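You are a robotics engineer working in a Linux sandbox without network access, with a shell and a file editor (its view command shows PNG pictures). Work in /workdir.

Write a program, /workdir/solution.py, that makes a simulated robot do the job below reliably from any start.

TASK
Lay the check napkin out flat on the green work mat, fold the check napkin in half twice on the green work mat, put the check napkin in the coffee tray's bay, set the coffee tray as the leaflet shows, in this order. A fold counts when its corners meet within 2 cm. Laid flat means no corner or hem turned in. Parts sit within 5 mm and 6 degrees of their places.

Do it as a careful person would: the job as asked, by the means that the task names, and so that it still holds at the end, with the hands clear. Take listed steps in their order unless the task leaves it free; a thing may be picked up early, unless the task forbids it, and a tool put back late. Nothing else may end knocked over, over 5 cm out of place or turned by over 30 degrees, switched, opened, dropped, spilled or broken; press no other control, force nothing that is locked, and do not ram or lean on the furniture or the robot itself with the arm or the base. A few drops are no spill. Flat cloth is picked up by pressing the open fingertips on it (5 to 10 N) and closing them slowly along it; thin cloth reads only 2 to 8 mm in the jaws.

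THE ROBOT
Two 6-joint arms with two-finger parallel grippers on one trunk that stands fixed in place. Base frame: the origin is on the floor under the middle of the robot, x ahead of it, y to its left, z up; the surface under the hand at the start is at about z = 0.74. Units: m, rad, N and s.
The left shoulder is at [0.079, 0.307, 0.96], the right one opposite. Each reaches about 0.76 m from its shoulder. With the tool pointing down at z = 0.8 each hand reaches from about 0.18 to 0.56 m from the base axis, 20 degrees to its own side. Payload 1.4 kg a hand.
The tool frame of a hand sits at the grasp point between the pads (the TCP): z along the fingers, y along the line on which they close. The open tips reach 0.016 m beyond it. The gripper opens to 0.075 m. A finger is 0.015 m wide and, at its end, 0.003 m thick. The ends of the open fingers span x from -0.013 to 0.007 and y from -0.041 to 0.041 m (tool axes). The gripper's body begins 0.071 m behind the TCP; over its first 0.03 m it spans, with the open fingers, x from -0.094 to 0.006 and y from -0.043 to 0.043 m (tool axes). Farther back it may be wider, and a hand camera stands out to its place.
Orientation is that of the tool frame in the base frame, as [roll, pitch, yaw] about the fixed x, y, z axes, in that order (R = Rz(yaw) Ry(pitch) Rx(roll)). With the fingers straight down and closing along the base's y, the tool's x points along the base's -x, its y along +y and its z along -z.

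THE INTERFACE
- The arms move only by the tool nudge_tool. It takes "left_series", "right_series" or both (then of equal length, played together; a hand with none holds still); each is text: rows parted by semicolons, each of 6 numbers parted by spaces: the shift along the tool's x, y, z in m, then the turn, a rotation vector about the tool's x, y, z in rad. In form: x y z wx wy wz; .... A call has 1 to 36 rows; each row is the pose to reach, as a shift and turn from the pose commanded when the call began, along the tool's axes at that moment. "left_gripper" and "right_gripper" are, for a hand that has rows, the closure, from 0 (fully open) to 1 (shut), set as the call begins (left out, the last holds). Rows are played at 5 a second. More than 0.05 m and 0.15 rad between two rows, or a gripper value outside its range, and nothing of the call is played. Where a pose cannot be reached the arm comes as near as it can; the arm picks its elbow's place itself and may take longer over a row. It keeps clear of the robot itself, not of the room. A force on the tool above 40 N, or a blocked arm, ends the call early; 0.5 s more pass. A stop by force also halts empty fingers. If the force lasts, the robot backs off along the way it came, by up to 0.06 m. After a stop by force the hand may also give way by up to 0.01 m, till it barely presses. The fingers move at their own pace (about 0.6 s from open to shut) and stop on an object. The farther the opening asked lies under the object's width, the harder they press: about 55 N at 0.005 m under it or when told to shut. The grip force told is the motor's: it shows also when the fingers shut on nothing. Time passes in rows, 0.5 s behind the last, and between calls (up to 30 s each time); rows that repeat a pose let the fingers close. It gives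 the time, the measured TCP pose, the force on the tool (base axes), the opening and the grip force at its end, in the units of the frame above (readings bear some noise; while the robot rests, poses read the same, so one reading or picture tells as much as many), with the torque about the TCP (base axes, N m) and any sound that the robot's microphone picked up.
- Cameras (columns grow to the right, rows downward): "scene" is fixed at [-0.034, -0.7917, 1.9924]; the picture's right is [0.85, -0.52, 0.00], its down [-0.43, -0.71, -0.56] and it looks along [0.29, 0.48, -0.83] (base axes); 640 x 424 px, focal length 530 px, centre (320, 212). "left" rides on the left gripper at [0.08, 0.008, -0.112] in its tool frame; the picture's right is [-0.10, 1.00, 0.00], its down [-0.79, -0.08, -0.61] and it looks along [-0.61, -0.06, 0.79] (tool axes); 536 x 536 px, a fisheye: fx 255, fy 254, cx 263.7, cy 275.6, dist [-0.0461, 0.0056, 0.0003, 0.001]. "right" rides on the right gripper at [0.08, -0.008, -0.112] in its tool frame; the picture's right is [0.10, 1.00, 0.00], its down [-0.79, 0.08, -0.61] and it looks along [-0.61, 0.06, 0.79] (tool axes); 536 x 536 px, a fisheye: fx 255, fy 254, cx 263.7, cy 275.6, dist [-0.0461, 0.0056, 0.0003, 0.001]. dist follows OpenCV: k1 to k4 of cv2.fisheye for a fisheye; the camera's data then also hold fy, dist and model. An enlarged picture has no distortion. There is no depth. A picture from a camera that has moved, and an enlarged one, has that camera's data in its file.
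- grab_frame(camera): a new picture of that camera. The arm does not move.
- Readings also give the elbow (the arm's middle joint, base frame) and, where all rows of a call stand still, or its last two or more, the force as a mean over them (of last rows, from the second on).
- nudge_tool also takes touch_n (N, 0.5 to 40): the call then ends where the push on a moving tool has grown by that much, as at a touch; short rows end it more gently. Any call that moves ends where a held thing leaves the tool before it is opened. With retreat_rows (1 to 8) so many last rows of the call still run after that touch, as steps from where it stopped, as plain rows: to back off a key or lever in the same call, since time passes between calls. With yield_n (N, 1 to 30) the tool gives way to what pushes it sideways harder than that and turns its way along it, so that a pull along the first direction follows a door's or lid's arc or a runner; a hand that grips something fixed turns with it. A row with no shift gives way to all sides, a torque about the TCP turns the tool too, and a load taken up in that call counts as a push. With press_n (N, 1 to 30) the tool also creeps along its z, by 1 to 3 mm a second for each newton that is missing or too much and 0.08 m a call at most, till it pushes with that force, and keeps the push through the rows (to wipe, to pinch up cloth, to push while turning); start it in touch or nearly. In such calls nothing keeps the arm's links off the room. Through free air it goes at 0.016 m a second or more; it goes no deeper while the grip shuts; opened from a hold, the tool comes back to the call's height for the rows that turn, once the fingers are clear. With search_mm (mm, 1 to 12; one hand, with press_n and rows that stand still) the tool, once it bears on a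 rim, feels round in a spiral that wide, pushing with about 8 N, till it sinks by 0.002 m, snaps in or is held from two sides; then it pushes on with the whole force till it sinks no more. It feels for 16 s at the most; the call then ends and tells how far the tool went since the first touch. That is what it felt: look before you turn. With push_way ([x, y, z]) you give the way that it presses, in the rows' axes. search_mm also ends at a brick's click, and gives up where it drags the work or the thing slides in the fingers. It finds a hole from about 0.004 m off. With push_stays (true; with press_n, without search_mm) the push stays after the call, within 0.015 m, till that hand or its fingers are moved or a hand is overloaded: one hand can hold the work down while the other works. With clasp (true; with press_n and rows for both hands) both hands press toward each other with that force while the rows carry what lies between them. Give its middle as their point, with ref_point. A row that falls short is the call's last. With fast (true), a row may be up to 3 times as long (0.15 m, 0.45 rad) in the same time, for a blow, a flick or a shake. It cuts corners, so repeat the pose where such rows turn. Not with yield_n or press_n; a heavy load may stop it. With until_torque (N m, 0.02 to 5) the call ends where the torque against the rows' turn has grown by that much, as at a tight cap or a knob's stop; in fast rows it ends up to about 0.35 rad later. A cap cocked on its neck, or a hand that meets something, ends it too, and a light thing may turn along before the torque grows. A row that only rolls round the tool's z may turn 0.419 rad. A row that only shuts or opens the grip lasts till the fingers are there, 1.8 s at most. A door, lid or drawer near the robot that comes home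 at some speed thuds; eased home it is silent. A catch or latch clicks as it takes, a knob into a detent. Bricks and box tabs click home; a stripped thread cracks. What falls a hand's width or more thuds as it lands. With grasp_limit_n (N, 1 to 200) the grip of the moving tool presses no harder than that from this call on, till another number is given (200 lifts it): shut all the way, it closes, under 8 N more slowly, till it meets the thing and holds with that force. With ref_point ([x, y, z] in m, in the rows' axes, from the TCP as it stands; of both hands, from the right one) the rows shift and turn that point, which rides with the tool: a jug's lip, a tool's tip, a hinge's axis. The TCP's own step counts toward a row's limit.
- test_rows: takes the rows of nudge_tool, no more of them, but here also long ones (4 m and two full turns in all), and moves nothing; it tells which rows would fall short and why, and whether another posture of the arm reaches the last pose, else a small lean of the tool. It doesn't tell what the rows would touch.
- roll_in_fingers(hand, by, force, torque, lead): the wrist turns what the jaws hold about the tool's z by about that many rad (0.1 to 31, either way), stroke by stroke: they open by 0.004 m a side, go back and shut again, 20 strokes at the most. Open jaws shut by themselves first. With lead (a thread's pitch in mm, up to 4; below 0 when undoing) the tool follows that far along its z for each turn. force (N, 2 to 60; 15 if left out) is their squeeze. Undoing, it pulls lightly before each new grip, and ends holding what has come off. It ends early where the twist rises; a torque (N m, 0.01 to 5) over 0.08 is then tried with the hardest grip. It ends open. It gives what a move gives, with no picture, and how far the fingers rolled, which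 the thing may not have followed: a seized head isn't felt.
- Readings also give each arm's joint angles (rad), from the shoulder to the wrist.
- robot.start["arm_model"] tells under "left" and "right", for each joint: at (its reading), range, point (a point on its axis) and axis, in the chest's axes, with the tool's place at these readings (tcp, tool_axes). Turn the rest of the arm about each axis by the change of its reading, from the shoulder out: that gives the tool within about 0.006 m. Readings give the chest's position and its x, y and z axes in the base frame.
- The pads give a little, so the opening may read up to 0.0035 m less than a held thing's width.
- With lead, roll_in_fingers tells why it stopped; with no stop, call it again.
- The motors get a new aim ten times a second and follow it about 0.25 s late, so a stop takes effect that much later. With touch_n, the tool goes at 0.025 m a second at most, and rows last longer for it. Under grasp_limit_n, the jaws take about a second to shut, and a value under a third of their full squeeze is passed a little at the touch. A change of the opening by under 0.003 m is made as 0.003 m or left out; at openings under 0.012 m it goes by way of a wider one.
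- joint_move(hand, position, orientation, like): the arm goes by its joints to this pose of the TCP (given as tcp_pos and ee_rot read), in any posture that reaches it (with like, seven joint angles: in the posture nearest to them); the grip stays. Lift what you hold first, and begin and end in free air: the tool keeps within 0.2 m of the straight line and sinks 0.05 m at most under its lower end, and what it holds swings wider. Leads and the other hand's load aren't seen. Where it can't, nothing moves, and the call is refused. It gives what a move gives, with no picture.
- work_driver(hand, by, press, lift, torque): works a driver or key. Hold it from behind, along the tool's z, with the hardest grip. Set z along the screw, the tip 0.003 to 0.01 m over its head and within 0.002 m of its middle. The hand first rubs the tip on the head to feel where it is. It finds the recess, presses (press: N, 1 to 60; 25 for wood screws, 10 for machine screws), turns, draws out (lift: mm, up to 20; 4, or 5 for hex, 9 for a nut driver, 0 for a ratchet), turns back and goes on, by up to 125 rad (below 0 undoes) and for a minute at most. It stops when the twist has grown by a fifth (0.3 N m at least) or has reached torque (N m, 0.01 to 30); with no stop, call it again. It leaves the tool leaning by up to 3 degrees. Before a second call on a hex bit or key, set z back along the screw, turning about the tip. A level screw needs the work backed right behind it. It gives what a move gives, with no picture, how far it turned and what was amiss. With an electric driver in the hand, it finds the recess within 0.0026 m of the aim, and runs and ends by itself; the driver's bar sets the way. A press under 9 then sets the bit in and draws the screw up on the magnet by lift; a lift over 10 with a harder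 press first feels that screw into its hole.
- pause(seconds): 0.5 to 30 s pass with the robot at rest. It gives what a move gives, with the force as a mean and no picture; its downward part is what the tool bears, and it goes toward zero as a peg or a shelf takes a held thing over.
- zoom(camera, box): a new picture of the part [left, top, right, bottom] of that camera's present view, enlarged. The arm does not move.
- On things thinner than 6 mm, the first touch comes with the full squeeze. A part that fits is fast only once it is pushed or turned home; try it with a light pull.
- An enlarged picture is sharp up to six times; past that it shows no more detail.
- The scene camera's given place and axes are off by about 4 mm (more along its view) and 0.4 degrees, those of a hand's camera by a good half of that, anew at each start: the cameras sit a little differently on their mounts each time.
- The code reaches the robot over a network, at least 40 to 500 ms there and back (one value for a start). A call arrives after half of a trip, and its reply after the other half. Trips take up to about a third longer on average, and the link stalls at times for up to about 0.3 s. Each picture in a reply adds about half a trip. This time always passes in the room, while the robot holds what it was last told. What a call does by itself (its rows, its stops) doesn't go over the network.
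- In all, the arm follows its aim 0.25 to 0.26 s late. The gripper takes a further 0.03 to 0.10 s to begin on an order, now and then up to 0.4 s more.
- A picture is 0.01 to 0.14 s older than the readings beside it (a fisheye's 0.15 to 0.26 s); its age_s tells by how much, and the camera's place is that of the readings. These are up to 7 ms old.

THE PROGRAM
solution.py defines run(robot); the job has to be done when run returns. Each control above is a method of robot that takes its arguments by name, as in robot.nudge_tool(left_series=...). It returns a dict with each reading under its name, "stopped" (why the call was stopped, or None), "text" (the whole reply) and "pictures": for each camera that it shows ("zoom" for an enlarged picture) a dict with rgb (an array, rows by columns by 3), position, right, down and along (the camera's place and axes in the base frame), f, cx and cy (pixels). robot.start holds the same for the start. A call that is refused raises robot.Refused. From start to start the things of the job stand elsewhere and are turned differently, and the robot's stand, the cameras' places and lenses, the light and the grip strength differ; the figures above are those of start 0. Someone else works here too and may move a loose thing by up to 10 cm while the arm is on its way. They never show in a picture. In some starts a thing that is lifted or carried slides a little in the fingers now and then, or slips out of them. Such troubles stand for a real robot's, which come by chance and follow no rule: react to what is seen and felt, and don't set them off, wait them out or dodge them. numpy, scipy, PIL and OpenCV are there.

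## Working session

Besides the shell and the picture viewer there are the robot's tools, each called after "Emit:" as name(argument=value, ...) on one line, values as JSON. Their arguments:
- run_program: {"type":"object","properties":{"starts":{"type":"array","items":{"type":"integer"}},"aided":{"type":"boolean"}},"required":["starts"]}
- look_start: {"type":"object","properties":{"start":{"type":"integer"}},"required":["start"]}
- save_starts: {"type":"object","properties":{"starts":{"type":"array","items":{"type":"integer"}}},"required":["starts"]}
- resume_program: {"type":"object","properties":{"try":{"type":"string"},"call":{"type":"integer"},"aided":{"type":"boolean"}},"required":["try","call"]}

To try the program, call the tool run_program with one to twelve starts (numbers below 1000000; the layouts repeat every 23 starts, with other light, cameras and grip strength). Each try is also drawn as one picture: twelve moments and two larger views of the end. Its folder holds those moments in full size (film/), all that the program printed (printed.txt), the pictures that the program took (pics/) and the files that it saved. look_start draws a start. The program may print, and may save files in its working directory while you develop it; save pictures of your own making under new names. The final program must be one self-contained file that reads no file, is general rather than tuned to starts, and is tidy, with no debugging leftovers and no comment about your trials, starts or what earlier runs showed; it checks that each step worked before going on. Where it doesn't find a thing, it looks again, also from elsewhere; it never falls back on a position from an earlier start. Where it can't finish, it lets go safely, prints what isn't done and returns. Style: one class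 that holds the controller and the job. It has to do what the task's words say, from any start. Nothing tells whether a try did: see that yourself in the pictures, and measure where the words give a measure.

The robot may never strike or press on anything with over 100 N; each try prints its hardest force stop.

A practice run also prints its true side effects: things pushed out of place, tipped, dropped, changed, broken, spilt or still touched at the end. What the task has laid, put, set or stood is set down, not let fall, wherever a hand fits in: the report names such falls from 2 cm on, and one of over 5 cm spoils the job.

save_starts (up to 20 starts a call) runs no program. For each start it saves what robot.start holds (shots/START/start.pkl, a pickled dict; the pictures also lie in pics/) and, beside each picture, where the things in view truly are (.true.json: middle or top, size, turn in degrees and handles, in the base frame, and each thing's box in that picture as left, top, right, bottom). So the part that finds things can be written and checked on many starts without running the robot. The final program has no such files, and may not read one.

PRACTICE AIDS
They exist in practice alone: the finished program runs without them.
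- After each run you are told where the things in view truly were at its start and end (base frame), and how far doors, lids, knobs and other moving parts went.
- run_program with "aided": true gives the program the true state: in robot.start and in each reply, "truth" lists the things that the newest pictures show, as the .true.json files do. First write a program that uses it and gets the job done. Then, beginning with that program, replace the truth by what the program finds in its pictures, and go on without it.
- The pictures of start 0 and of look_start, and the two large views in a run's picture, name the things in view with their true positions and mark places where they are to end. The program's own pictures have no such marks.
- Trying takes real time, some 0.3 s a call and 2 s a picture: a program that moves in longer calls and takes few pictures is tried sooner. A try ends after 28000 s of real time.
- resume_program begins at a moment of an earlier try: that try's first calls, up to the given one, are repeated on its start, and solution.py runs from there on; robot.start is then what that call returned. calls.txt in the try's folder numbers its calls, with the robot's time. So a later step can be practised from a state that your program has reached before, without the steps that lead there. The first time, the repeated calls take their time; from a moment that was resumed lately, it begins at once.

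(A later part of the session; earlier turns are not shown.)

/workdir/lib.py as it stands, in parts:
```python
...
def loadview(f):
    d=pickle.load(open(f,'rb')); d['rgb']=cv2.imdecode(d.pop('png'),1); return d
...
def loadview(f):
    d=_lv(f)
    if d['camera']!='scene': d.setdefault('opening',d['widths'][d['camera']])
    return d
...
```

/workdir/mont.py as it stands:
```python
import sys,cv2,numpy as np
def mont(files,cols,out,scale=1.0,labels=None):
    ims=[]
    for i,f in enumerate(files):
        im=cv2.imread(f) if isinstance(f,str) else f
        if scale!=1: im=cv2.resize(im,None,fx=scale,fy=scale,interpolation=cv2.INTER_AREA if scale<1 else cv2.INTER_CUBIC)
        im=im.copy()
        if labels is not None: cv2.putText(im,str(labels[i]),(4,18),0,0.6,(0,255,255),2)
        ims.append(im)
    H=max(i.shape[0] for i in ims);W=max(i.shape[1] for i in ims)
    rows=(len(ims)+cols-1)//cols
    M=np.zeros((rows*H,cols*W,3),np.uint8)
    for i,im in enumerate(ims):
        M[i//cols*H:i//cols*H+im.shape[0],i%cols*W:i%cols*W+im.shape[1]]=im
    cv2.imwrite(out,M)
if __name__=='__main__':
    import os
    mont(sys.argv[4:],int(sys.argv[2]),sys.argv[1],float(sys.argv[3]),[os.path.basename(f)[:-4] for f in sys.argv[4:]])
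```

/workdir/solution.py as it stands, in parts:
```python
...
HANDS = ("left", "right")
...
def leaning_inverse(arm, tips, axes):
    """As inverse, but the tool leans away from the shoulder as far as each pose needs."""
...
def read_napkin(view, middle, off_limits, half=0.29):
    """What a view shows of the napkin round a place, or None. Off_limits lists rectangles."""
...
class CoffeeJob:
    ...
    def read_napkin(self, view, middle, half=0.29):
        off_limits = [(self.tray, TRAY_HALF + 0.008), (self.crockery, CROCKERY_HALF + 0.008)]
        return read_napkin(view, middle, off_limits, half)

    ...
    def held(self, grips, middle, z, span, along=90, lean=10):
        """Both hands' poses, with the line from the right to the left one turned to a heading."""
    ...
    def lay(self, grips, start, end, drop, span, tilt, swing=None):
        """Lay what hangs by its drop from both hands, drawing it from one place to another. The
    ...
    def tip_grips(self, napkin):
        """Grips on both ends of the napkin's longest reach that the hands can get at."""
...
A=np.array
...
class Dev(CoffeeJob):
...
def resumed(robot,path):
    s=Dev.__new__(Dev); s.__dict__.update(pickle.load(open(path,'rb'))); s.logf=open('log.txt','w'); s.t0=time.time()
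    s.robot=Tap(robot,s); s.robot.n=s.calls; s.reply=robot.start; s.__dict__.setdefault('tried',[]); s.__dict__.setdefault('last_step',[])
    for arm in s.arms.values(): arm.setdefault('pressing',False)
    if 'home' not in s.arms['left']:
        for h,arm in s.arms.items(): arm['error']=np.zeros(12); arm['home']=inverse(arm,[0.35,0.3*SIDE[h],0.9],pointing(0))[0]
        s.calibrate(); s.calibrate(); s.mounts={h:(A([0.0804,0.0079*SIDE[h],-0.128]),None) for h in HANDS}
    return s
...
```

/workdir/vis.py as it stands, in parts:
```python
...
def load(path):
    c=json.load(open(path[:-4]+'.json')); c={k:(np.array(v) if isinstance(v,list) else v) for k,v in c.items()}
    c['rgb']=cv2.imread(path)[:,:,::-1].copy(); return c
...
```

```bash
cd /workdir && for d in runs/110_start5{0,1,3,4}; do echo == $d; awk '/SAVED v(29|20|21|35) /{p=1} p&&/scoop|fold_over|pinch|work_jaws|shut_on|come_down/{print} /^L out/{p=0}' $d/log.txt | head -0; grep -B22 '^L out' $d/log.txt | cut -c1-170 | grep -v '^NAP'; done
```

```text
== runs/110_start50
SHIFT right [-0.0015  0.0005] 0.98555547
  hover<scoop c188 t 277.8 968 l [0.256 0.436 0.968] err [-0. -1. -2.] F [-0.6, -0.6, -1.8] w 0.0204 0.0
  hover<scoop c188 t 277.8 968 r [0.379 0.082 0.824] err [-1. -0. -1.] F [-3.4, -3.8, -0.8] w 0.0545 0.0
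  view 32 right refined
SHIFT right [-0.0023  0.004 ] 0.97980785
  come_down<pinch c190 t 279.3 972 r [0.378 0.085 0.763] err [-0. -0.  1.] F [-0.8, 0.6, 0.9] w 0.0545 0.0
  press_on_cloth<come_down c191 t 280.7 976 r [0.377 0.085 0.743] err [-2. -3.  1.] F [2.5, 0.4, 10.2] w 0.0542 0.1
  press_on_cloth<work_jaws c192 t 281.4 979 r [0.379 0.083 0.743] err [0. 2. 1.] F [-3.9, -1.4, 8.2] w 0.0545 0.5
  jaws<work_jaws c193 t 282.6 985 r [0.38  0.082 0.743] err [1. 1. 1.] F [-0.9, -0.3, 7.3] w 0.0401 0.7
  press_on_cloth<work_jaws c194 t 283.4 989 r [0.38  0.081 0.744] err [1. 7. 2.] F [2.3, 5.4, 8.6] w 0.0398 0.1
  jaws<work_jaws c195 t 285.2 999 r [0.38  0.075 0.743] err [1. 1. 1.] F [-4.3, -3.2, 4.4] w 0.0245 0.8
  press_on_cloth<work_jaws c196 t 286.5 1009 r [0.38  0.074 0.743] err [1. 7. 1.] F [0.0, 2.0, 8.7] w 0.0257 3.6
  jaws<work_jaws c197 t 287.7 1019 r [0.38  0.074 0.743] err [1. 7. 1.] F [-0.7, 0.9, 5.8] w 0.0134 1.9
  press_on_cloth<work_jaws c198 t 288.4 1024 r [0.381 0.073 0.743] err [ 2. 13.  1.] F [2.1, 4.8, 8.1] w 0.0132 1.3
  jaws<work_jaws c199 t 289.4 1029 r [0.381 0.069 0.743] err [2. 9. 1.] F [0.2, 2.9, 6.5] w 0.0091 29.1
  jaws<shut_on_cloth c200 t 290.1 1033 r [0.381 0.069 0.743] err [2. 9. 1.] F [0.1, 2.3, 6.1] w 0.0091 29.6
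  jaws<shut_on_cloth c201 t 291.4 1040 r [0.381 0.068 0.743] err [2. 7. 1.] F [-1.2, 0.3, 6.2] w 0.0055 43.2
  shut_on_cloth<pinch c202 t 292.3 1044 r [0.379 0.061 0.752] err [-0.  1. -0.] F [0.2, 1.0, -0.4] w 0.0053 41.4
W [0.0053]
  fold_over<napkin_step c203 t 296.9 1064 r [ 0.381 -0.181  0.752] err [ 1. -1. -1.] F [-1.0, 0.7, 1.1] w 0.0022 22.0
  jaws<fold_over c204 t 297.9 1068 r [ 0.384 -0.181  0.753] err [ 3. -1. -0.] F [-2.0, 1.3, 1.1] w 0.0161 0.0
  fold_over<napkin_step c205 t 299.4 1074 r [ 0.382 -0.236  0.813] err [1. 1. 0.] F [0.4, 0.8, -1.0] w 0.0161 0.0
L out open 0.31 y [38, 0, 1, 208] x [-28, 0, -1, 30] z [39, 3, 2, 1] D [2, 59, 59, 184, 209, 210] top 39 hz 73 t 299.4
== runs/110_start51
  hover<scoop c100 t 157.7 577 l [0.256 0.438 0.969] err [-0.  0. -1.] F [-1.4, -1.5, -0.7] w 0.0198 0.0
  hover<scoop c100 t 157.7 577 r [0.377 0.085 0.826] err [-3. -1.  1.] F [-1.8, -1.8, 0.0] w 0.0538 0.0
  view 22 right refined
SHIFT right [ 0.0011 -0.0011] 0.97437865
  come_down<pinch c102 t 159.1 581 r [0.378 0.085 0.761] err [-3.  0. -1.] F [-3.9, -3.5, -0.5] w 0.0538 0.1
  settle<come_down c103 t 159.9 582 r [0.381 0.085 0.76 ] err [-0.  0. -2.] F [-2.5, -2.4, 0.1] w 0.0538 0.0
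  press_on_cloth<come_down c104 t 161.3 585 r [0.385 0.088 0.743] err [3. 2. 1.] F [0.7, 2.8, 7.7] w 0.0536 0.1
  press_on_cloth<work_jaws c105 t 162.1 588 r [0.385 0.087 0.744] err [3. 7. 2.] F [3.3, 4.4, 7.2] w 0.0536 0.0
  jaws<work_jaws c106 t 163.4 595 r [0.385 0.082 0.744] err [2. 3. 2.] F [-0.6, 1.2, 6.4] w 0.0403 0.0
  press_on_cloth<work_jaws c107 t 164.4 600 r [0.385 0.081 0.743] err [3. 8. 1.] F [-0.4, 1.7, 6.0] w 0.0405 0.3
  jaws<work_jaws c108 t 165.8 608 r [0.385 0.08  0.743] err [3. 7. 1.] F [-3.0, -1.1, 5.9] w 0.0267 0.4
  press_on_cloth<work_jaws c109 t 166.6 612 r [0.385 0.078 0.744] err [ 3. 12.  2.] F [3.1, 3.7, 7.5] w 0.0265 0.1
  jaws<work_jaws c110 t 167.9 621 r [0.384 0.074 0.743] err [3. 8. 1.] F [-1.3, 1.7, 6.0] w 0.0133 4.1
  press_on_cloth<work_jaws c111 t 168.7 626 r [0.385 0.071 0.744] err [ 4. 12.  2.] F [2.3, 4.1, 8.1] w 0.0131 4.1
  jaws<work_jaws c112 t 169.9 635 r [0.386 0.067 0.744] err [5. 8. 2.] F [3.2, 3.7, 6.4] w 0.0025 56.5
  jaws<shut_on_cloth c113 t 170.7 639 r [0.386 0.067 0.743] err [5. 8. 1.] F [1.7, 3.4, 7.5] w 0.0028 29.2
  jaws<shut_on_cloth c114 t 171.5 643 r [0.386 0.067 0.743] err [5. 8. 1.] F [0.3, 3.0, 7.1] w 0.0025 55.4
  shut_on_cloth<pinch c115 t 172.5 649 r [0.38  0.058 0.753] err [-2. -1.  1.] F [-2.4, -2.0, 0.1] w 0.0025 56.2
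W [0.0025]
  fold_over<napkin_step c116 t 177.0 677 r [ 0.374 -0.18   0.751] err [ 0. -2. -2.] F [-1.2, 0.7, 0.4] w 0.0025 56.1
  jaws<fold_over c117 t 178.0 683 r [ 0.375 -0.181  0.751] err [ 1. -2. -2.] F [-1.3, 0.9, 1.2] w 0.0154 0.1
  fold_over<napkin_step c118 t 179.6 689 r [ 0.372 -0.236  0.814] err [1. 0. 1.] F [-0.2, 0.8, -0.4] w 0.0154 0.0
L out open 0.25 y [31, 0, -60, -52] x [-5, 0, 26, 25] z [6, 22, 5, 1] D [9, 35, 61, 68, 88, 96] top 34 hz 73 t 179.6
== runs/110_start53
  hover<scoop c128 t 191.9 673 r [0.386 0.092 0.832] err [-2. -1.  7.] F [0.7, 1.4, 0.2] w 0.0536 0.1
  view 24 right refined
SHIFT right [-0.0032 -0.002 ] 0.9797657
  come_down<pinch c130 t 193.6 677 r [0.382 0.09  0.762] err [-2. -0. -0.] F [-2.9, -3.2, 0.7] w 0.0536 0.0
  press_on_cloth<come_down c131 t 195.0 682 r [0.382 0.09  0.74 ] err [-3. -3. -2.] F [2.1, 0.8, 9.0] w 0.0536 0.1
  press_on_cloth<work_jaws c132 t 195.9 687 r [0.384 0.087 0.74 ] err [-1.  1. -2.] F [1.6, 4.8, 8.1] w 0.0536 0.0
  jaws<work_jaws c133 t 197.8 697 r [0.383 0.083 0.74 ] err [-2. -3. -2.] F [-0.4, 0.7, 5.3] w 0.0386 0.0
  press_on_cloth<work_jaws c134 t 199.3 704 r [0.384 0.082 0.74 ] err [-1.  4. -2.] F [-2.2, -1.0, 6.2] w 0.0388 0.0
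  jaws<work_jaws c135 t 200.8 710 r [0.385 0.083 0.74 ] err [ 0.  4. -2.] F [1.2, 3.4, 9.1] w 0.0258 0.0
  press_on_cloth<work_jaws c136 t 201.6 714 r [0.385 0.08  0.741] err [ 0.  8. -1.] F [2.1, 4.8, 7.4] w 0.0258 0.0
SLIP
  play<play c138 t 204.2 729 r [0.385 0.076 0.74 ] err [ 1. -2. -2.] F [-2.3, -0.6, 5.6] w 0.0126 2.4
  jaws<work_jaws c138 t 204.2 729 r [0.385 0.076 0.74 ] err [ 1. -2. -2.] F [-2.3, -0.6, 5.6] w 0.0126 2.4
  press_on_cloth<work_jaws c139 t 205.4 735 r [0.386 0.07  0.741] err [ 2.  5. -1.] F [1.9, 3.5, 7.1] w 0.0126 2.6
  jaws<work_jaws c140 t 206.5 740 r [0.386 0.068 0.741] err [ 1.  3. -1.] F [-0.5, 0.0, 6.4] w 0.0086 27.5
  jaws<shut_on_cloth c141 t 207.3 746 r [0.386 0.068 0.741] err [ 1.  3. -1.] F [-2.5, -0.8, 6.3] w 0.0086 27.6
  jaws<shut_on_cloth c142 t 208.2 750 r [0.386 0.068 0.741] err [ 1.  3. -1.] F [-1.9, -0.3, 6.1] w 0.0086 28.1
  shut_on_cloth<pinch c143 t 209.7 758 r [0.387 0.066 0.756] err [3. 0. 4.] F [-2.8, -1.1, -0.4] w 0.0028 58.9
W [0.0028]
  fold_over<napkin_step c144 t 214.4 780 r [ 0.379 -0.178  0.75 ] err [ 2. -3. -3.] F [-2.2, 1.5, 1.1] w 0.0028 58.8
  jaws<fold_over c145 t 215.4 785 r [ 0.381 -0.178  0.749] err [ 3. -4. -4.] F [-0.4, 1.4, 0.6] w 0.0156 0.0
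  fold_over<napkin_step c146 t 217.1 790 r [ 0.377 -0.234  0.814] err [ 2. -2.  0.] F [-0.6, 1.2, -1.1] w 0.0156 0.0
L out open 0.26 y [32, 0, -3, 0] x [23, 0, 25, 20] z [29, 3, 2, 1] D [6, 20, 25, 43, 44, 47] top 29 hz 73 t 217.1
== runs/110_start54
SHIFT right [ 0.0029 -0.0039] 0.9848061
  hover<scoop c212 t 301.9 1023 l [0.255 0.438 0.967] err [-1.  0. -3.] F [-0.7, -0.4, -1.3] w 0.0196 0.1
  hover<scoop c212 t 301.9 1023 r [0.373 0.093 0.829] err [1. 2. 4.] F [0.7, 1.7, 1.0] w 0.0536 0.0
  view 36 right refined
SHIFT right [ 0.0029 -0.004 ] 0.9732798
  come_down<pinch c214 t 303.4 1027 r [0.374 0.087 0.76 ] err [-1.  0. -2.] F [2.3, 1.6, -0.1] w 0.0536 0.2
  press_on_cloth<come_down c215 t 304.9 1033 r [0.374 0.086 0.744] err [-2. -2.  2.] F [1.6, 3.2, 9.9] w 0.0536 0.0
  press_on_cloth<work_jaws c216 t 305.8 1036 r [0.375 0.085 0.744] err [-1.  4.  2.] F [-3.2, -1.7, 6.9] w 0.0538 0.3
  jaws<work_jaws c217 t 307.0 1042 r [0.376 0.089 0.744] err [-0.  7.  2.] F [3.0, 3.4, 9.4] w 0.038 0.0
  press_on_cloth<work_jaws c218 t 308.3 1048 r [0.376 0.078 0.745] err [0. 3. 3.] F [1.7, 1.9, 7.4] w 0.0409 0.0
  jaws<work_jaws c219 t 309.7 1055 r [0.377 0.078 0.744] err [1. 3. 2.] F [-0.6, 0.0, 5.5] w 0.0266 0.0
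  press_on_cloth<work_jaws c220 t 310.5 1059 r [0.377 0.077 0.744] err [ 1. 10.  2.] F [2.5, 4.4, 8.2] w 0.0266 0.1
  jaws<work_jaws c221 t 311.9 1067 r [0.377 0.074 0.744] err [1. 6. 2.] F [-0.4, 0.5, 7.3] w 0.0135 3.8
  press_on_cloth<work_jaws c222 t 312.8 1074 r [0.377 0.073 0.744] err [ 1. 11.  2.] F [2.3, 4.6, 8.3] w 0.0135 3.7
  jaws<work_jaws c223 t 314.5 1081 r [0.378 0.072 0.744] err [ 2. 11.  2.] F [1.6, 2.9, 7.0] w 0.0025 31.0
  jaws<shut_on_cloth c224 t 315.3 1084 r [0.378 0.072 0.744] err [ 2. 11.  2.] F [1.5, 3.2, 6.6] w 0.0025 31.7
  jaws<shut_on_cloth c225 t 316.6 1088 r [0.378 0.072 0.744] err [ 2. 11.  2.] F [1.1, 3.5, 7.0] w 0.0023 60.5
  shut_on_cloth<pinch c226 t 317.6 1093 r [0.371 0.06  0.75 ] err [-5. -1. -2.] F [-2.4, -0.7, -0.6] w 0.0023 60.3
W [0.0023]
  fold_over<napkin_step c227 t 322.2 1118 r [ 0.373 -0.179  0.75 ] err [ 0. -2. -3.] F [-2.5, 0.9, 0.3] w 0.0023 60.1
  jaws<fold_over c228 t 327.9 1148 r [ 0.374 -0.177  0.753] err [ 2. -0.  0.] F [-0.8, 1.6, 1.2] w 0.0164 0.1
  fold_over<napkin_step c229 t 329.5 1158 r [ 0.373 -0.234  0.813] err [ 2.  1. -0.] F [0.8, -0.3, -0.4] w 0.0164 0.0
L out open 0.26 y [-3, 0, -29, -25] x [8, 0, 10, 8] z [36, 22, 2, 1] D [5, 16, 34, 37, 41, 43] top 36 hz 72 t 329.5
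```

```bash
cd /workdir && cat t74.py; cat ex.py | head -30; ls runs/110_start53/*.pkl | grep state; grep -n -B14 -A3 'FAILED a pose' runs/110_start53/log.txt | cut -c1-170
```

```text
# dry run over all layouts: routes, carry, square_up
import sys,pickle
exec(open('solution.py').read())
from lib import loadview,things,thing,mont
class R:
    Refused=KeyError
    def __init__(s,st): s.start=pickle.load(open(f'shots/{st}/start.pkl','rb'))
ims=[]
def fake_napkin(c,half):
    places=grid(c,.29,CELL); mask=within(np.r_[c,0],half,places); rgb=np.random.rand(*mask.shape,3).astype(np.float32)*200
    return described(places,rgb,np.ones_like(mask),mask)
for st in range(23):
    j=Dev(R(st)); j.pr=lambda *a:None; T=things(st)
    P=lambda n:A([*thing(T,n)['centre'][:2],wrap(thing(T,n)['yaw']+90)])
    j.trays=[P('coffee tray')]; j.crockery=P('crockery tray'); m=[x for x in T if 'mat' in x['name']]
    j.crockery[2]=(j.crockery[2]+90)%180-90
    sc=j.robot.start['pictures']['scene']; v={**sc,'camera':'scene','axes':A([sc[a] for a in('right','down','along')])}
    j.mat_edge=survey_mat([v],j.tray)[0]
    leans=[]
    def play(series,opening=None,**o):
        for h,q in series.items():
            j.arms[h].update(sent=q[-1]); leans.append(np.degrees(np.arccos(-forward(j.arms[h],A(q))[1][:,2,2])).max() if h=='right' else 0)
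    j.play=play; j.pose=lambda h:j.goal[h]; j.refined=lambda h,n,p:p; j.holds_cloth=lambda h:True; j.settle=lambda *a,**k:0
    poses=[]; out=[]
    def slide(name,within=0):
        t=j.stations[name]; r=j.route_to(t); g=j.rim_grip([j.tray]+r); poses.extend(r); j.trays.append(t); out.append('%s %s %d'%(name[:2],g[0].round(2).tolist(),np.degrees(np.arccos(-g[1][2,2]))))
    j.slide_tray=slide; j.pinch=lambda n,g,*a,**k:j.move({h:standing(p,.012,*s) for h,(p,*s) in g.items()})
    try:
        j.clear_the_mat(); leans.clear(); j.square_up(fake_napkin(j.work+[.164,0],(.165,.165))); out.append('sq %d'%max(leans)); leans.clear(); j.closed_corner=135
        j.put_in_bay(fake_napkin(j.fold_at+[.082,-.082],(.083,.083))); out.append('carry %d'%max(leans))
        j.shut_on_cloth=lambda h:0; j.fetch_back(fake_napkin(placed(j.tray,[BAY,0]),(.083,.083)))
        for n in('square','beside','square','home'): slide(n)
    except Trouble as e: out.append('TROUBLE %s'%e)
    print(st,'%.3f'%j.mat_edge,j.stations['home'].round(2),*out)
    pl=grid((.55,-.35),(.45,.65),.004); im=np.ascontiguousarray(from_above(v,pl,TABLE)[::-1,::-1,::-1]).astype(np.uint8)
    for p in poses[::2]+[j.stations['aside']]:
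        c=placed(p,TRAY_HALF*A([[1,1],[1,-1],[-1,-1],[-1,1]])); cv2.polylines(im,[np.rint((pl[-1,-1]-c)[:,::-1]/.004).astype(np.int32)],True,(0,0,255) if p is j.stations['aside'] else (0,255,255),1)
    ims.append(im)
mont(ims,5,'v/a.png',.95,[str(i) for i in range(23)])
def begin(robot):
    j=Dev(robot); j.survey(); j.clear_the_mat(); return j
def guarded(j,f):
    try: f()
    except Exception as e:
        import traceback; j.pr('END',traceback.format_exc()[-900:])
runs/110_start53/state_v10.pkl
runs/110_start53/state_v13.pkl
runs/110_start53/state_v16.pkl
runs/110_start53/state_v22.pkl
runs/110_start53/state_v25.pkl
runs/110_start53/state_v28.pkl
runs/110_start53/state_v31.pkl
runs/110_start53/state_v34.pkl
runs/110_start53/state_v35.pkl
runs/110_start53/state_v38.pkl
runs/110_start53/state_v41.pkl
runs/110_start53/state_v44.pkl
runs/110_start53/state_v47.pkl
runs/110_start53/state_v50.pkl
runs/110_start53/state_v52.pkl
276-  jaws<shut_on_cloth c176 t 268.2 953 r [ 0.433 -0.209  0.741] err [-2. -2. -2.] F [-0.8, -0.3, 8.8] w 0.0016 58.5
277-  shut_on_cloth<pinch c177 t 269.2 958 l [ 0.327 -0.085  0.752] err [ 2. -3. -2.] F [2.0, -2.1, -0.2] w 0.0016 59.2
278-  shut_on_cloth<pinch c177 t 269.2 958 r [ 0.427 -0.21   0.748] err [-9. -3. -6.] F [-0.8, 0.4, -1.2] w 0.0016 59.2
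279-W [0.0016, 0.0016]
280-  hang<spread_by_tips c178 t 273.4 979 l [0.439 0.076 1.078] err [-6. -1. -7.] F [0.9, -0.4, 1.4] w 0.0016 58.9
281-  hang<spread_by_tips c178 t 273.4 979 r [ 0.446 -0.076  1.084] err [ 1.  1. -1.] F [1.4, 0.3, 1.2] w 0.0016 59.1
282-  hang<spread_by_tips c179 t 274.5 983 l [0.439 0.079 1.079] err [-6. -2. -6.] F [1.9, -1.4, 1.7] w 0.0016 59.1
283-  hang<spread_by_tips c179 t 274.5 983 r [ 0.444 -0.08   1.084] err [-1.  0. -1.] F [-0.4, 0.7, 0.1] w 0.0016 59.3
284-  hang<spread_by_tips c180 t 275.4 989 l [0.439 0.082 1.081] err [-6. -3. -4.] F [-2.4, 1.2, -3.2] w 0.0016 58.8
285-  hang<spread_by_tips c180 t 275.4 989 r [ 0.445 -0.082  1.082] err [-0.  3. -3.] F [1.7, 2.6, 2.6] w 0.0016 59.8
286-SPAN 0.1698539376965517 0.1636435341283655
287-NAP hang [[0.44, -0.093, 1.064], [0.382, 0.072, 0.869], [0.439, 0.103, 0.82], [0.456, 0.106, 0.863]] 0.18 1.095
288-  lay<spread_by_tips c181 t 277.9 1005 l [0.627 0.076 1.049] err [-8. -4. -6.] F [-3.6, 0.9, -2.4] w 0.0016 58.6
289-  lay<spread_by_tips c181 t 277.9 1005 r [ 0.637 -0.08   1.054] err [ 2.  0. -1.] F [-3.1, -1.6, -2.6] w 0.0016 58.6
290:FAILED a pose is out of reach
291-  attempt<release_napkin c182 t 281.7 1025 l [0.442 0.082 0.767] err [-3.  1. -3.] F [0.3, 0.1, 1.0] w 0.0016 59.1
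292-  attempt<release_napkin c182 t 281.7 1025 r [ 0.448 -0.078  0.769] err [ 3.  3. -1.] F [-1.2, -0.1, 0.2] w 0.0016 59.1
293-  jaws<let_go c183 t 282.9 1032 l [0.437 0.084 0.763] err [-8.  4. -7.] F [-0.8, 1.1, 0.4] w 0.0396 0.1
```

```bash
cd /workdir && cat > t83.py <<'E'
# reachability of the tips pass for many grips
import sys,pickle
exec(open('solution.py').read())
class R:
    Refused=KeyError
    start=pickle.load(open('shots/0/start.pkl','rb'))
j=Dev(R()); j.pr=lambda *a:None
def play(series,opening=None,**o):
    for h,q in series.items(): j.arms[h].update(sent=q[-1]); Q[h].extend(q)
j.play=play; j.pose=lambda h:j.goal[h]; j.nap=lambda *a:0
for wx,wy in((.295,0),(.295,-.05),(.35,0),(.35,-.05)):
  j.work=A([wx,wy]); print('work',j.work)
  for span in(.13,.16,.2,.24,.3,.34):
    out=''
    for hl in(-90,-45,0,45,90):
      for hr in(-90,-45,0,45,90):
        g={'left':(j.work+[.15,span/2],hl,10),'right':(j.work+[.15,-span/2],hr,10)}
        Q={h:[] for h in HANDS}
        j.goal=j.held(g,j.work+[.15,0],.345,span)
        for h in HANDS: j.arms[h]['joints']=leaning_inverse(j.arms[h],*[x[None] for x in j.goal[h]])[0][0]
        try:
            j.lay(g,j.work+[.34,0],j.work+[.026,0],.24 if span>.3 else .3,span,30)
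            m=max(np.abs(np.diff(A(Q[h]),axis=0)).max() for h in HANDS); out+='.' if m<.4 else 'j'
        except Trouble: out+='X'
      out+=' '
    print(span,out)
E
python3 t83.py
```

```text
work [0.295 0.   ]
0.13 ..... ..... ..... ..... ..... 
0.16 ..... ..... ..... ..... ..... 
0.2 ..... ..... ..... ..... ..... 
0.24 ..... ..... ..... ..... ..... 
0.3 ..... ..... ..... ..... ..... 
0.34 ..... ..... ..... ..... ..... 
work [ 0.295 -0.05 ]
0.13 ..... ..... ..... ..... ..... 
0.16 ..... ..... ..... ..... ..... 
0.2 ..... ..... ..... ..... ..... 
0.24 ..... ..... ..... ..... ..... 
0.3 ..... ..... ..... ..... ..... 
0.34 ..... ..... ..... ..... ..... 
work [0.35 0.  ]
0.13 ..... ..... ..... ..... ..... 
0.16 ..... ..... ..... ..... ..... 
0.2 ..... ..... ..... ..... ..... 
0.24 ..... ..... ..... ..... ..... 
0.3 ..... ..... ..... ..... ..... 
0.34 ..... ..... ..... ..... ..... 
work [ 0.35 -0.05]
0.13 ..... ..... ..... ..... ..... 
0.16 ..... ..... ..... ..... ..... 
0.2 ..... ..... ..... ..... ..... 
0.24 ..... ..... ..... ..... ..... 
0.3 ..... ..... ..... ..... ..... 
0.34 ..... ..... ..... ..... ..... 
```

```bash
cd /workdir && cat > t84.py <<'E'
import sys,pickle
exec(open('solution.py').read())
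from lib import loadview
class R:
    Refused=KeyError
    start=pickle.load(open('shots/7/start.pkl','rb'))
j=resumed(R(),'runs/110_start53/state_v25.pkl'); j.pr=lambda *a:None
n=j.read_napkin(loadview('runs/110_start53/view025.pkl'),j.napkin_at); g=j.tip_grips(n); print(g,j.work,[np.degrees(a['error'][:6]).round(1) for a in j.arms.values()])
def play(series,opening=None,**o):
    for h,q in series.items(): j.arms[h].update(sent=q[-1])
j.play=play
li=leaning_inverse
def leaning_inverse(arm,tips,axes):
    q,r=li(arm,tips,axes)
    if not r.all(): print(np.c_[tips,q,r].round(2),arm['low'],arm['high'])
    return q,r
span=.1606
j.goal=j.held(g,j.work+[.15,0],.345,span)
j.lay(g,j.work+[.34,0],j.work+[.026,0],.3,span,30)
E
python3 t84.py 2>&1 | tail -32
```

```text
{'left': (array([ 0.325 , -0.0662]), np.float64(-90.19266876398558), 25), 'right': (array([ 0.435 , -0.2102]), np.float64(89.80843683876452), 20)} [0.295 0.   ] [array([-0.1, -0. ,  0. , -1.1, -0.1,  2.5]), array([-0. ,  0.3,  0.3,  1.8,  0.7, -1.9])]
[[ 0.62  0.08  1.04  0.29  0.77  0.7   1.05  1.07 -1.94  1.  ]
 [ 0.6   0.08  1.02  0.3   0.84  0.57  1.22  1.08 -1.94  1.  ]
 [ 0.59  0.08  1.01  0.31  0.84  0.59  1.29  1.07 -1.95  1.  ]
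 [ 0.57  0.08  0.99  0.31  0.85  0.62  1.35  1.05 -1.96  1.  ]
 [ 0.55  0.08  0.97  0.32  0.86  0.64  1.41  1.04 -1.96  1.  ]
 [ 0.53  0.08  0.95  0.33  0.88  0.67  1.46  1.03 -1.97  1.  ]
 [ 0.51  0.08  0.93  0.33  0.8   0.88  1.37  1.01 -1.97  1.  ]
 [ 0.49  0.08  0.91  0.34  0.83  0.89  1.42  1.   -1.98  1.  ]
 [ 0.47  0.08  0.89  0.35  0.79  1.04  1.36  0.98 -1.99  1.  ]
 [ 0.45  0.08  0.87  0.36  0.83  1.05  1.41  0.97 -1.99  1.  ]
 [ 0.44  0.08  0.85  0.37  0.88  1.06  1.45  0.96 -2.    1.  ]
 [ 0.42  0.08  0.83  0.39  1.33  0.48  1.47  0.97 -1.97  0.  ]
 [ 0.4   0.08  0.81  0.4   1.25  0.48  1.47  0.96 -1.98  0.  ]
 [ 0.38  0.08  0.8   0.41  1.18  0.8   1.47  0.94 -1.98  0.  ]
 [ 0.36  0.08  0.78  0.42  0.99  1.23  1.44  0.91 -1.99  1.  ]
 [ 0.35  0.08  0.77  0.44  1.    1.28  1.42  0.91 -1.97  1.  ]
 [ 0.33  0.08  0.76  0.46  1.07  1.24  1.46  0.92 -1.93  1.  ]
 [ 0.32  0.08  0.75  0.46  1.07  1.27  1.43  0.91 -1.92  1.  ]
 [ 0.32  0.08  0.75  0.47  1.07  1.3   1.4   0.91 -1.92  1.  ]] [-2.4831 -1.4359  0.4849 -1.4359  0.1349 -1.9995] [2.9194 1.9595 2.9543 1.4659 3.0067 1.9995]
Traceback (most recent call last):
  File "/workdir/t84.py", line 19, in <module>
    j.lay(g,j.work+[.34,0],j.work+[.026,0],.3,span,30)
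    ~~~~~^^^^^^^^^^^^^^^^^^^^^^^^^^^^^^^^^^^^^^^^^^^^^
  File "<string>", line 1424, in lay
  File "<string>", line 914, in move
Trouble: a pose is out of reach
```

```bash
cd /workdir && python3 t78.py 100 101 082 089 090 | cut -c1-200
```

```text
082_t1 skew -17 T-B: L [14, -11] R [2, -12] sh [13, 5] L,N,R,F [162, 339, 165, 345]
082_t1 skew  -6 T-B: L [1, -4] R [3, -6] sh [4, 3] L,N,R,F [164, 341, 166, 337]
      D 58 x [-1, 1, -3, -1] y [3, -3, -8, 49] z [1, 2, 16, 6] land [-2, 21] | sh FL,NL,NR,C [5, 4, 1, 1] L,N,R,F [170, 161, 166, 166]
082_t4 skew -19 T-B: L [1, -15] R [-15, -14] sh [5, 15] L,N,R,F [167, 338, 163, 338]
082_t4 skew  -5 T-B: L [2, -3] R [0, -7] sh [3, 3] L,N,R,F [166, 338, 166, 337]
      D 62 x [1, -1, -2, -3] y [4, -4, 47, 57] z [1, 1, 17, 14] land [-2, 52] | sh FL,NL,NR,C [4, 3, 1, 5] L,N,R,F [168, 167, 168, 171]
100_39 skew -12 T-B: L [5, -8] R [-12, -15] sh [7, 10] L,N,R,F [165, 333, 164, 344]
      D 18 x [5, -5, 1, 1] y [6, -6, 11, 11] z [1, 3, 4, 5] land [1, 11] | sh FL,NL,NR,C [1, 5, 6, 4] L,N,R,F [167, 178, 164, 167]
100_40 skew -12 T-B: L [7, -9] R [-11, -16] sh [14, 11] L,N,R,F [163, 335, 160, 344]
100_40 skew  -6 T-B: L [6, -9] R [-13, -15] sh [9, 16] L,N,R,F [167, 335, 158, 349]
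100_40 skew  -4 T-B: L [6, -8] R [-16, -14] sh [10, 14] L,N,R,F [165, 337, 163, 347]
100_40 skew  -6 T-B: L [9, -7] R [-14, -15] sh [12, 14] L,N,R,F [164, 337, 164, 348]
100_41 skew   2 T-B: L [-14, 9] R [1, 9] sh [10, 7] L,N,R,F [166, 340, 166, 340]
      D 23 x [-2, 2, -13, 1] y [-4, 4, -10, 9] z [1, 6, 5, 6] land [-6, -1] | sh FL,NL,NR,C [4, 3, 1, 10] L,N,R,F [163, 166, 167, 174]
100_42 skew -16 T-B: L [2, -12] R [-12, -12] sh [3, 12] L,N,R,F [165, 335, 162, 336]
100_42 skew -11 T-B: L [6, -11] R [-7, -10] sh [7, 5] L,N,R,F [164, 337, 163, 340]
      D 18 x [3, -3, -3, -3] y [5, -5, -12, -6] z [1, 1, 3, 7] land [-3, -9] | sh FL,NL,NR,C [10, 6, 2, 12] L,N,R,F [168, 168, 165, 175]
100_43 skew -18 T-B: L [5, -10] R [-9, -18] sh [9, 12] L,N,R,F [166, 333, 158, 346]
100_43 skew  -5 T-B: L [-2, -2] R [4, 0] sh [4, 2] L,N,R,F [159, 334, 165, 334]
      D 12 x [-2, 2, -10, -5] y [1, -1, -4, 4] z [1, 1, 4, 5] land [-7, 0] | sh FL,NL,NR,C [0, 5, 1, 1] L,N,R,F [167, 168, 164, 165]
101_44 skew  16 T-B: L [-7, 9] R [2, 11] sh [11, 9] L,N,R,F [164, 329, 164, 341]
      D 26 x [-2, 2, -12, -7] y [-6, 6, -16, 0] z [1, 2, 4, 7] land [-9, -8] | sh FL,NL,NR,C [5, 4, 2, 13] L,N,R,F [163, 162, 168, 176]
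101_47 skew -13 T-B: L [-8, -48] R [3, -8] sh [1, 3] L,N,R,F [147, 334, 164, 339]
101_48 skew -17 T-B: L [1, -7] R [4, -2] sh [6, 4] L,N,R,F [167, 338, 163, 338]
      D 14 x [-2, 2, 6, 7] y [1, -1, -5, 6] z [1, 2, 3, 10] land [7, 1] | sh FL,NL,NR,C [2, 1, 5, 4] L,N,R,F [164, 167, 175, 170]
```

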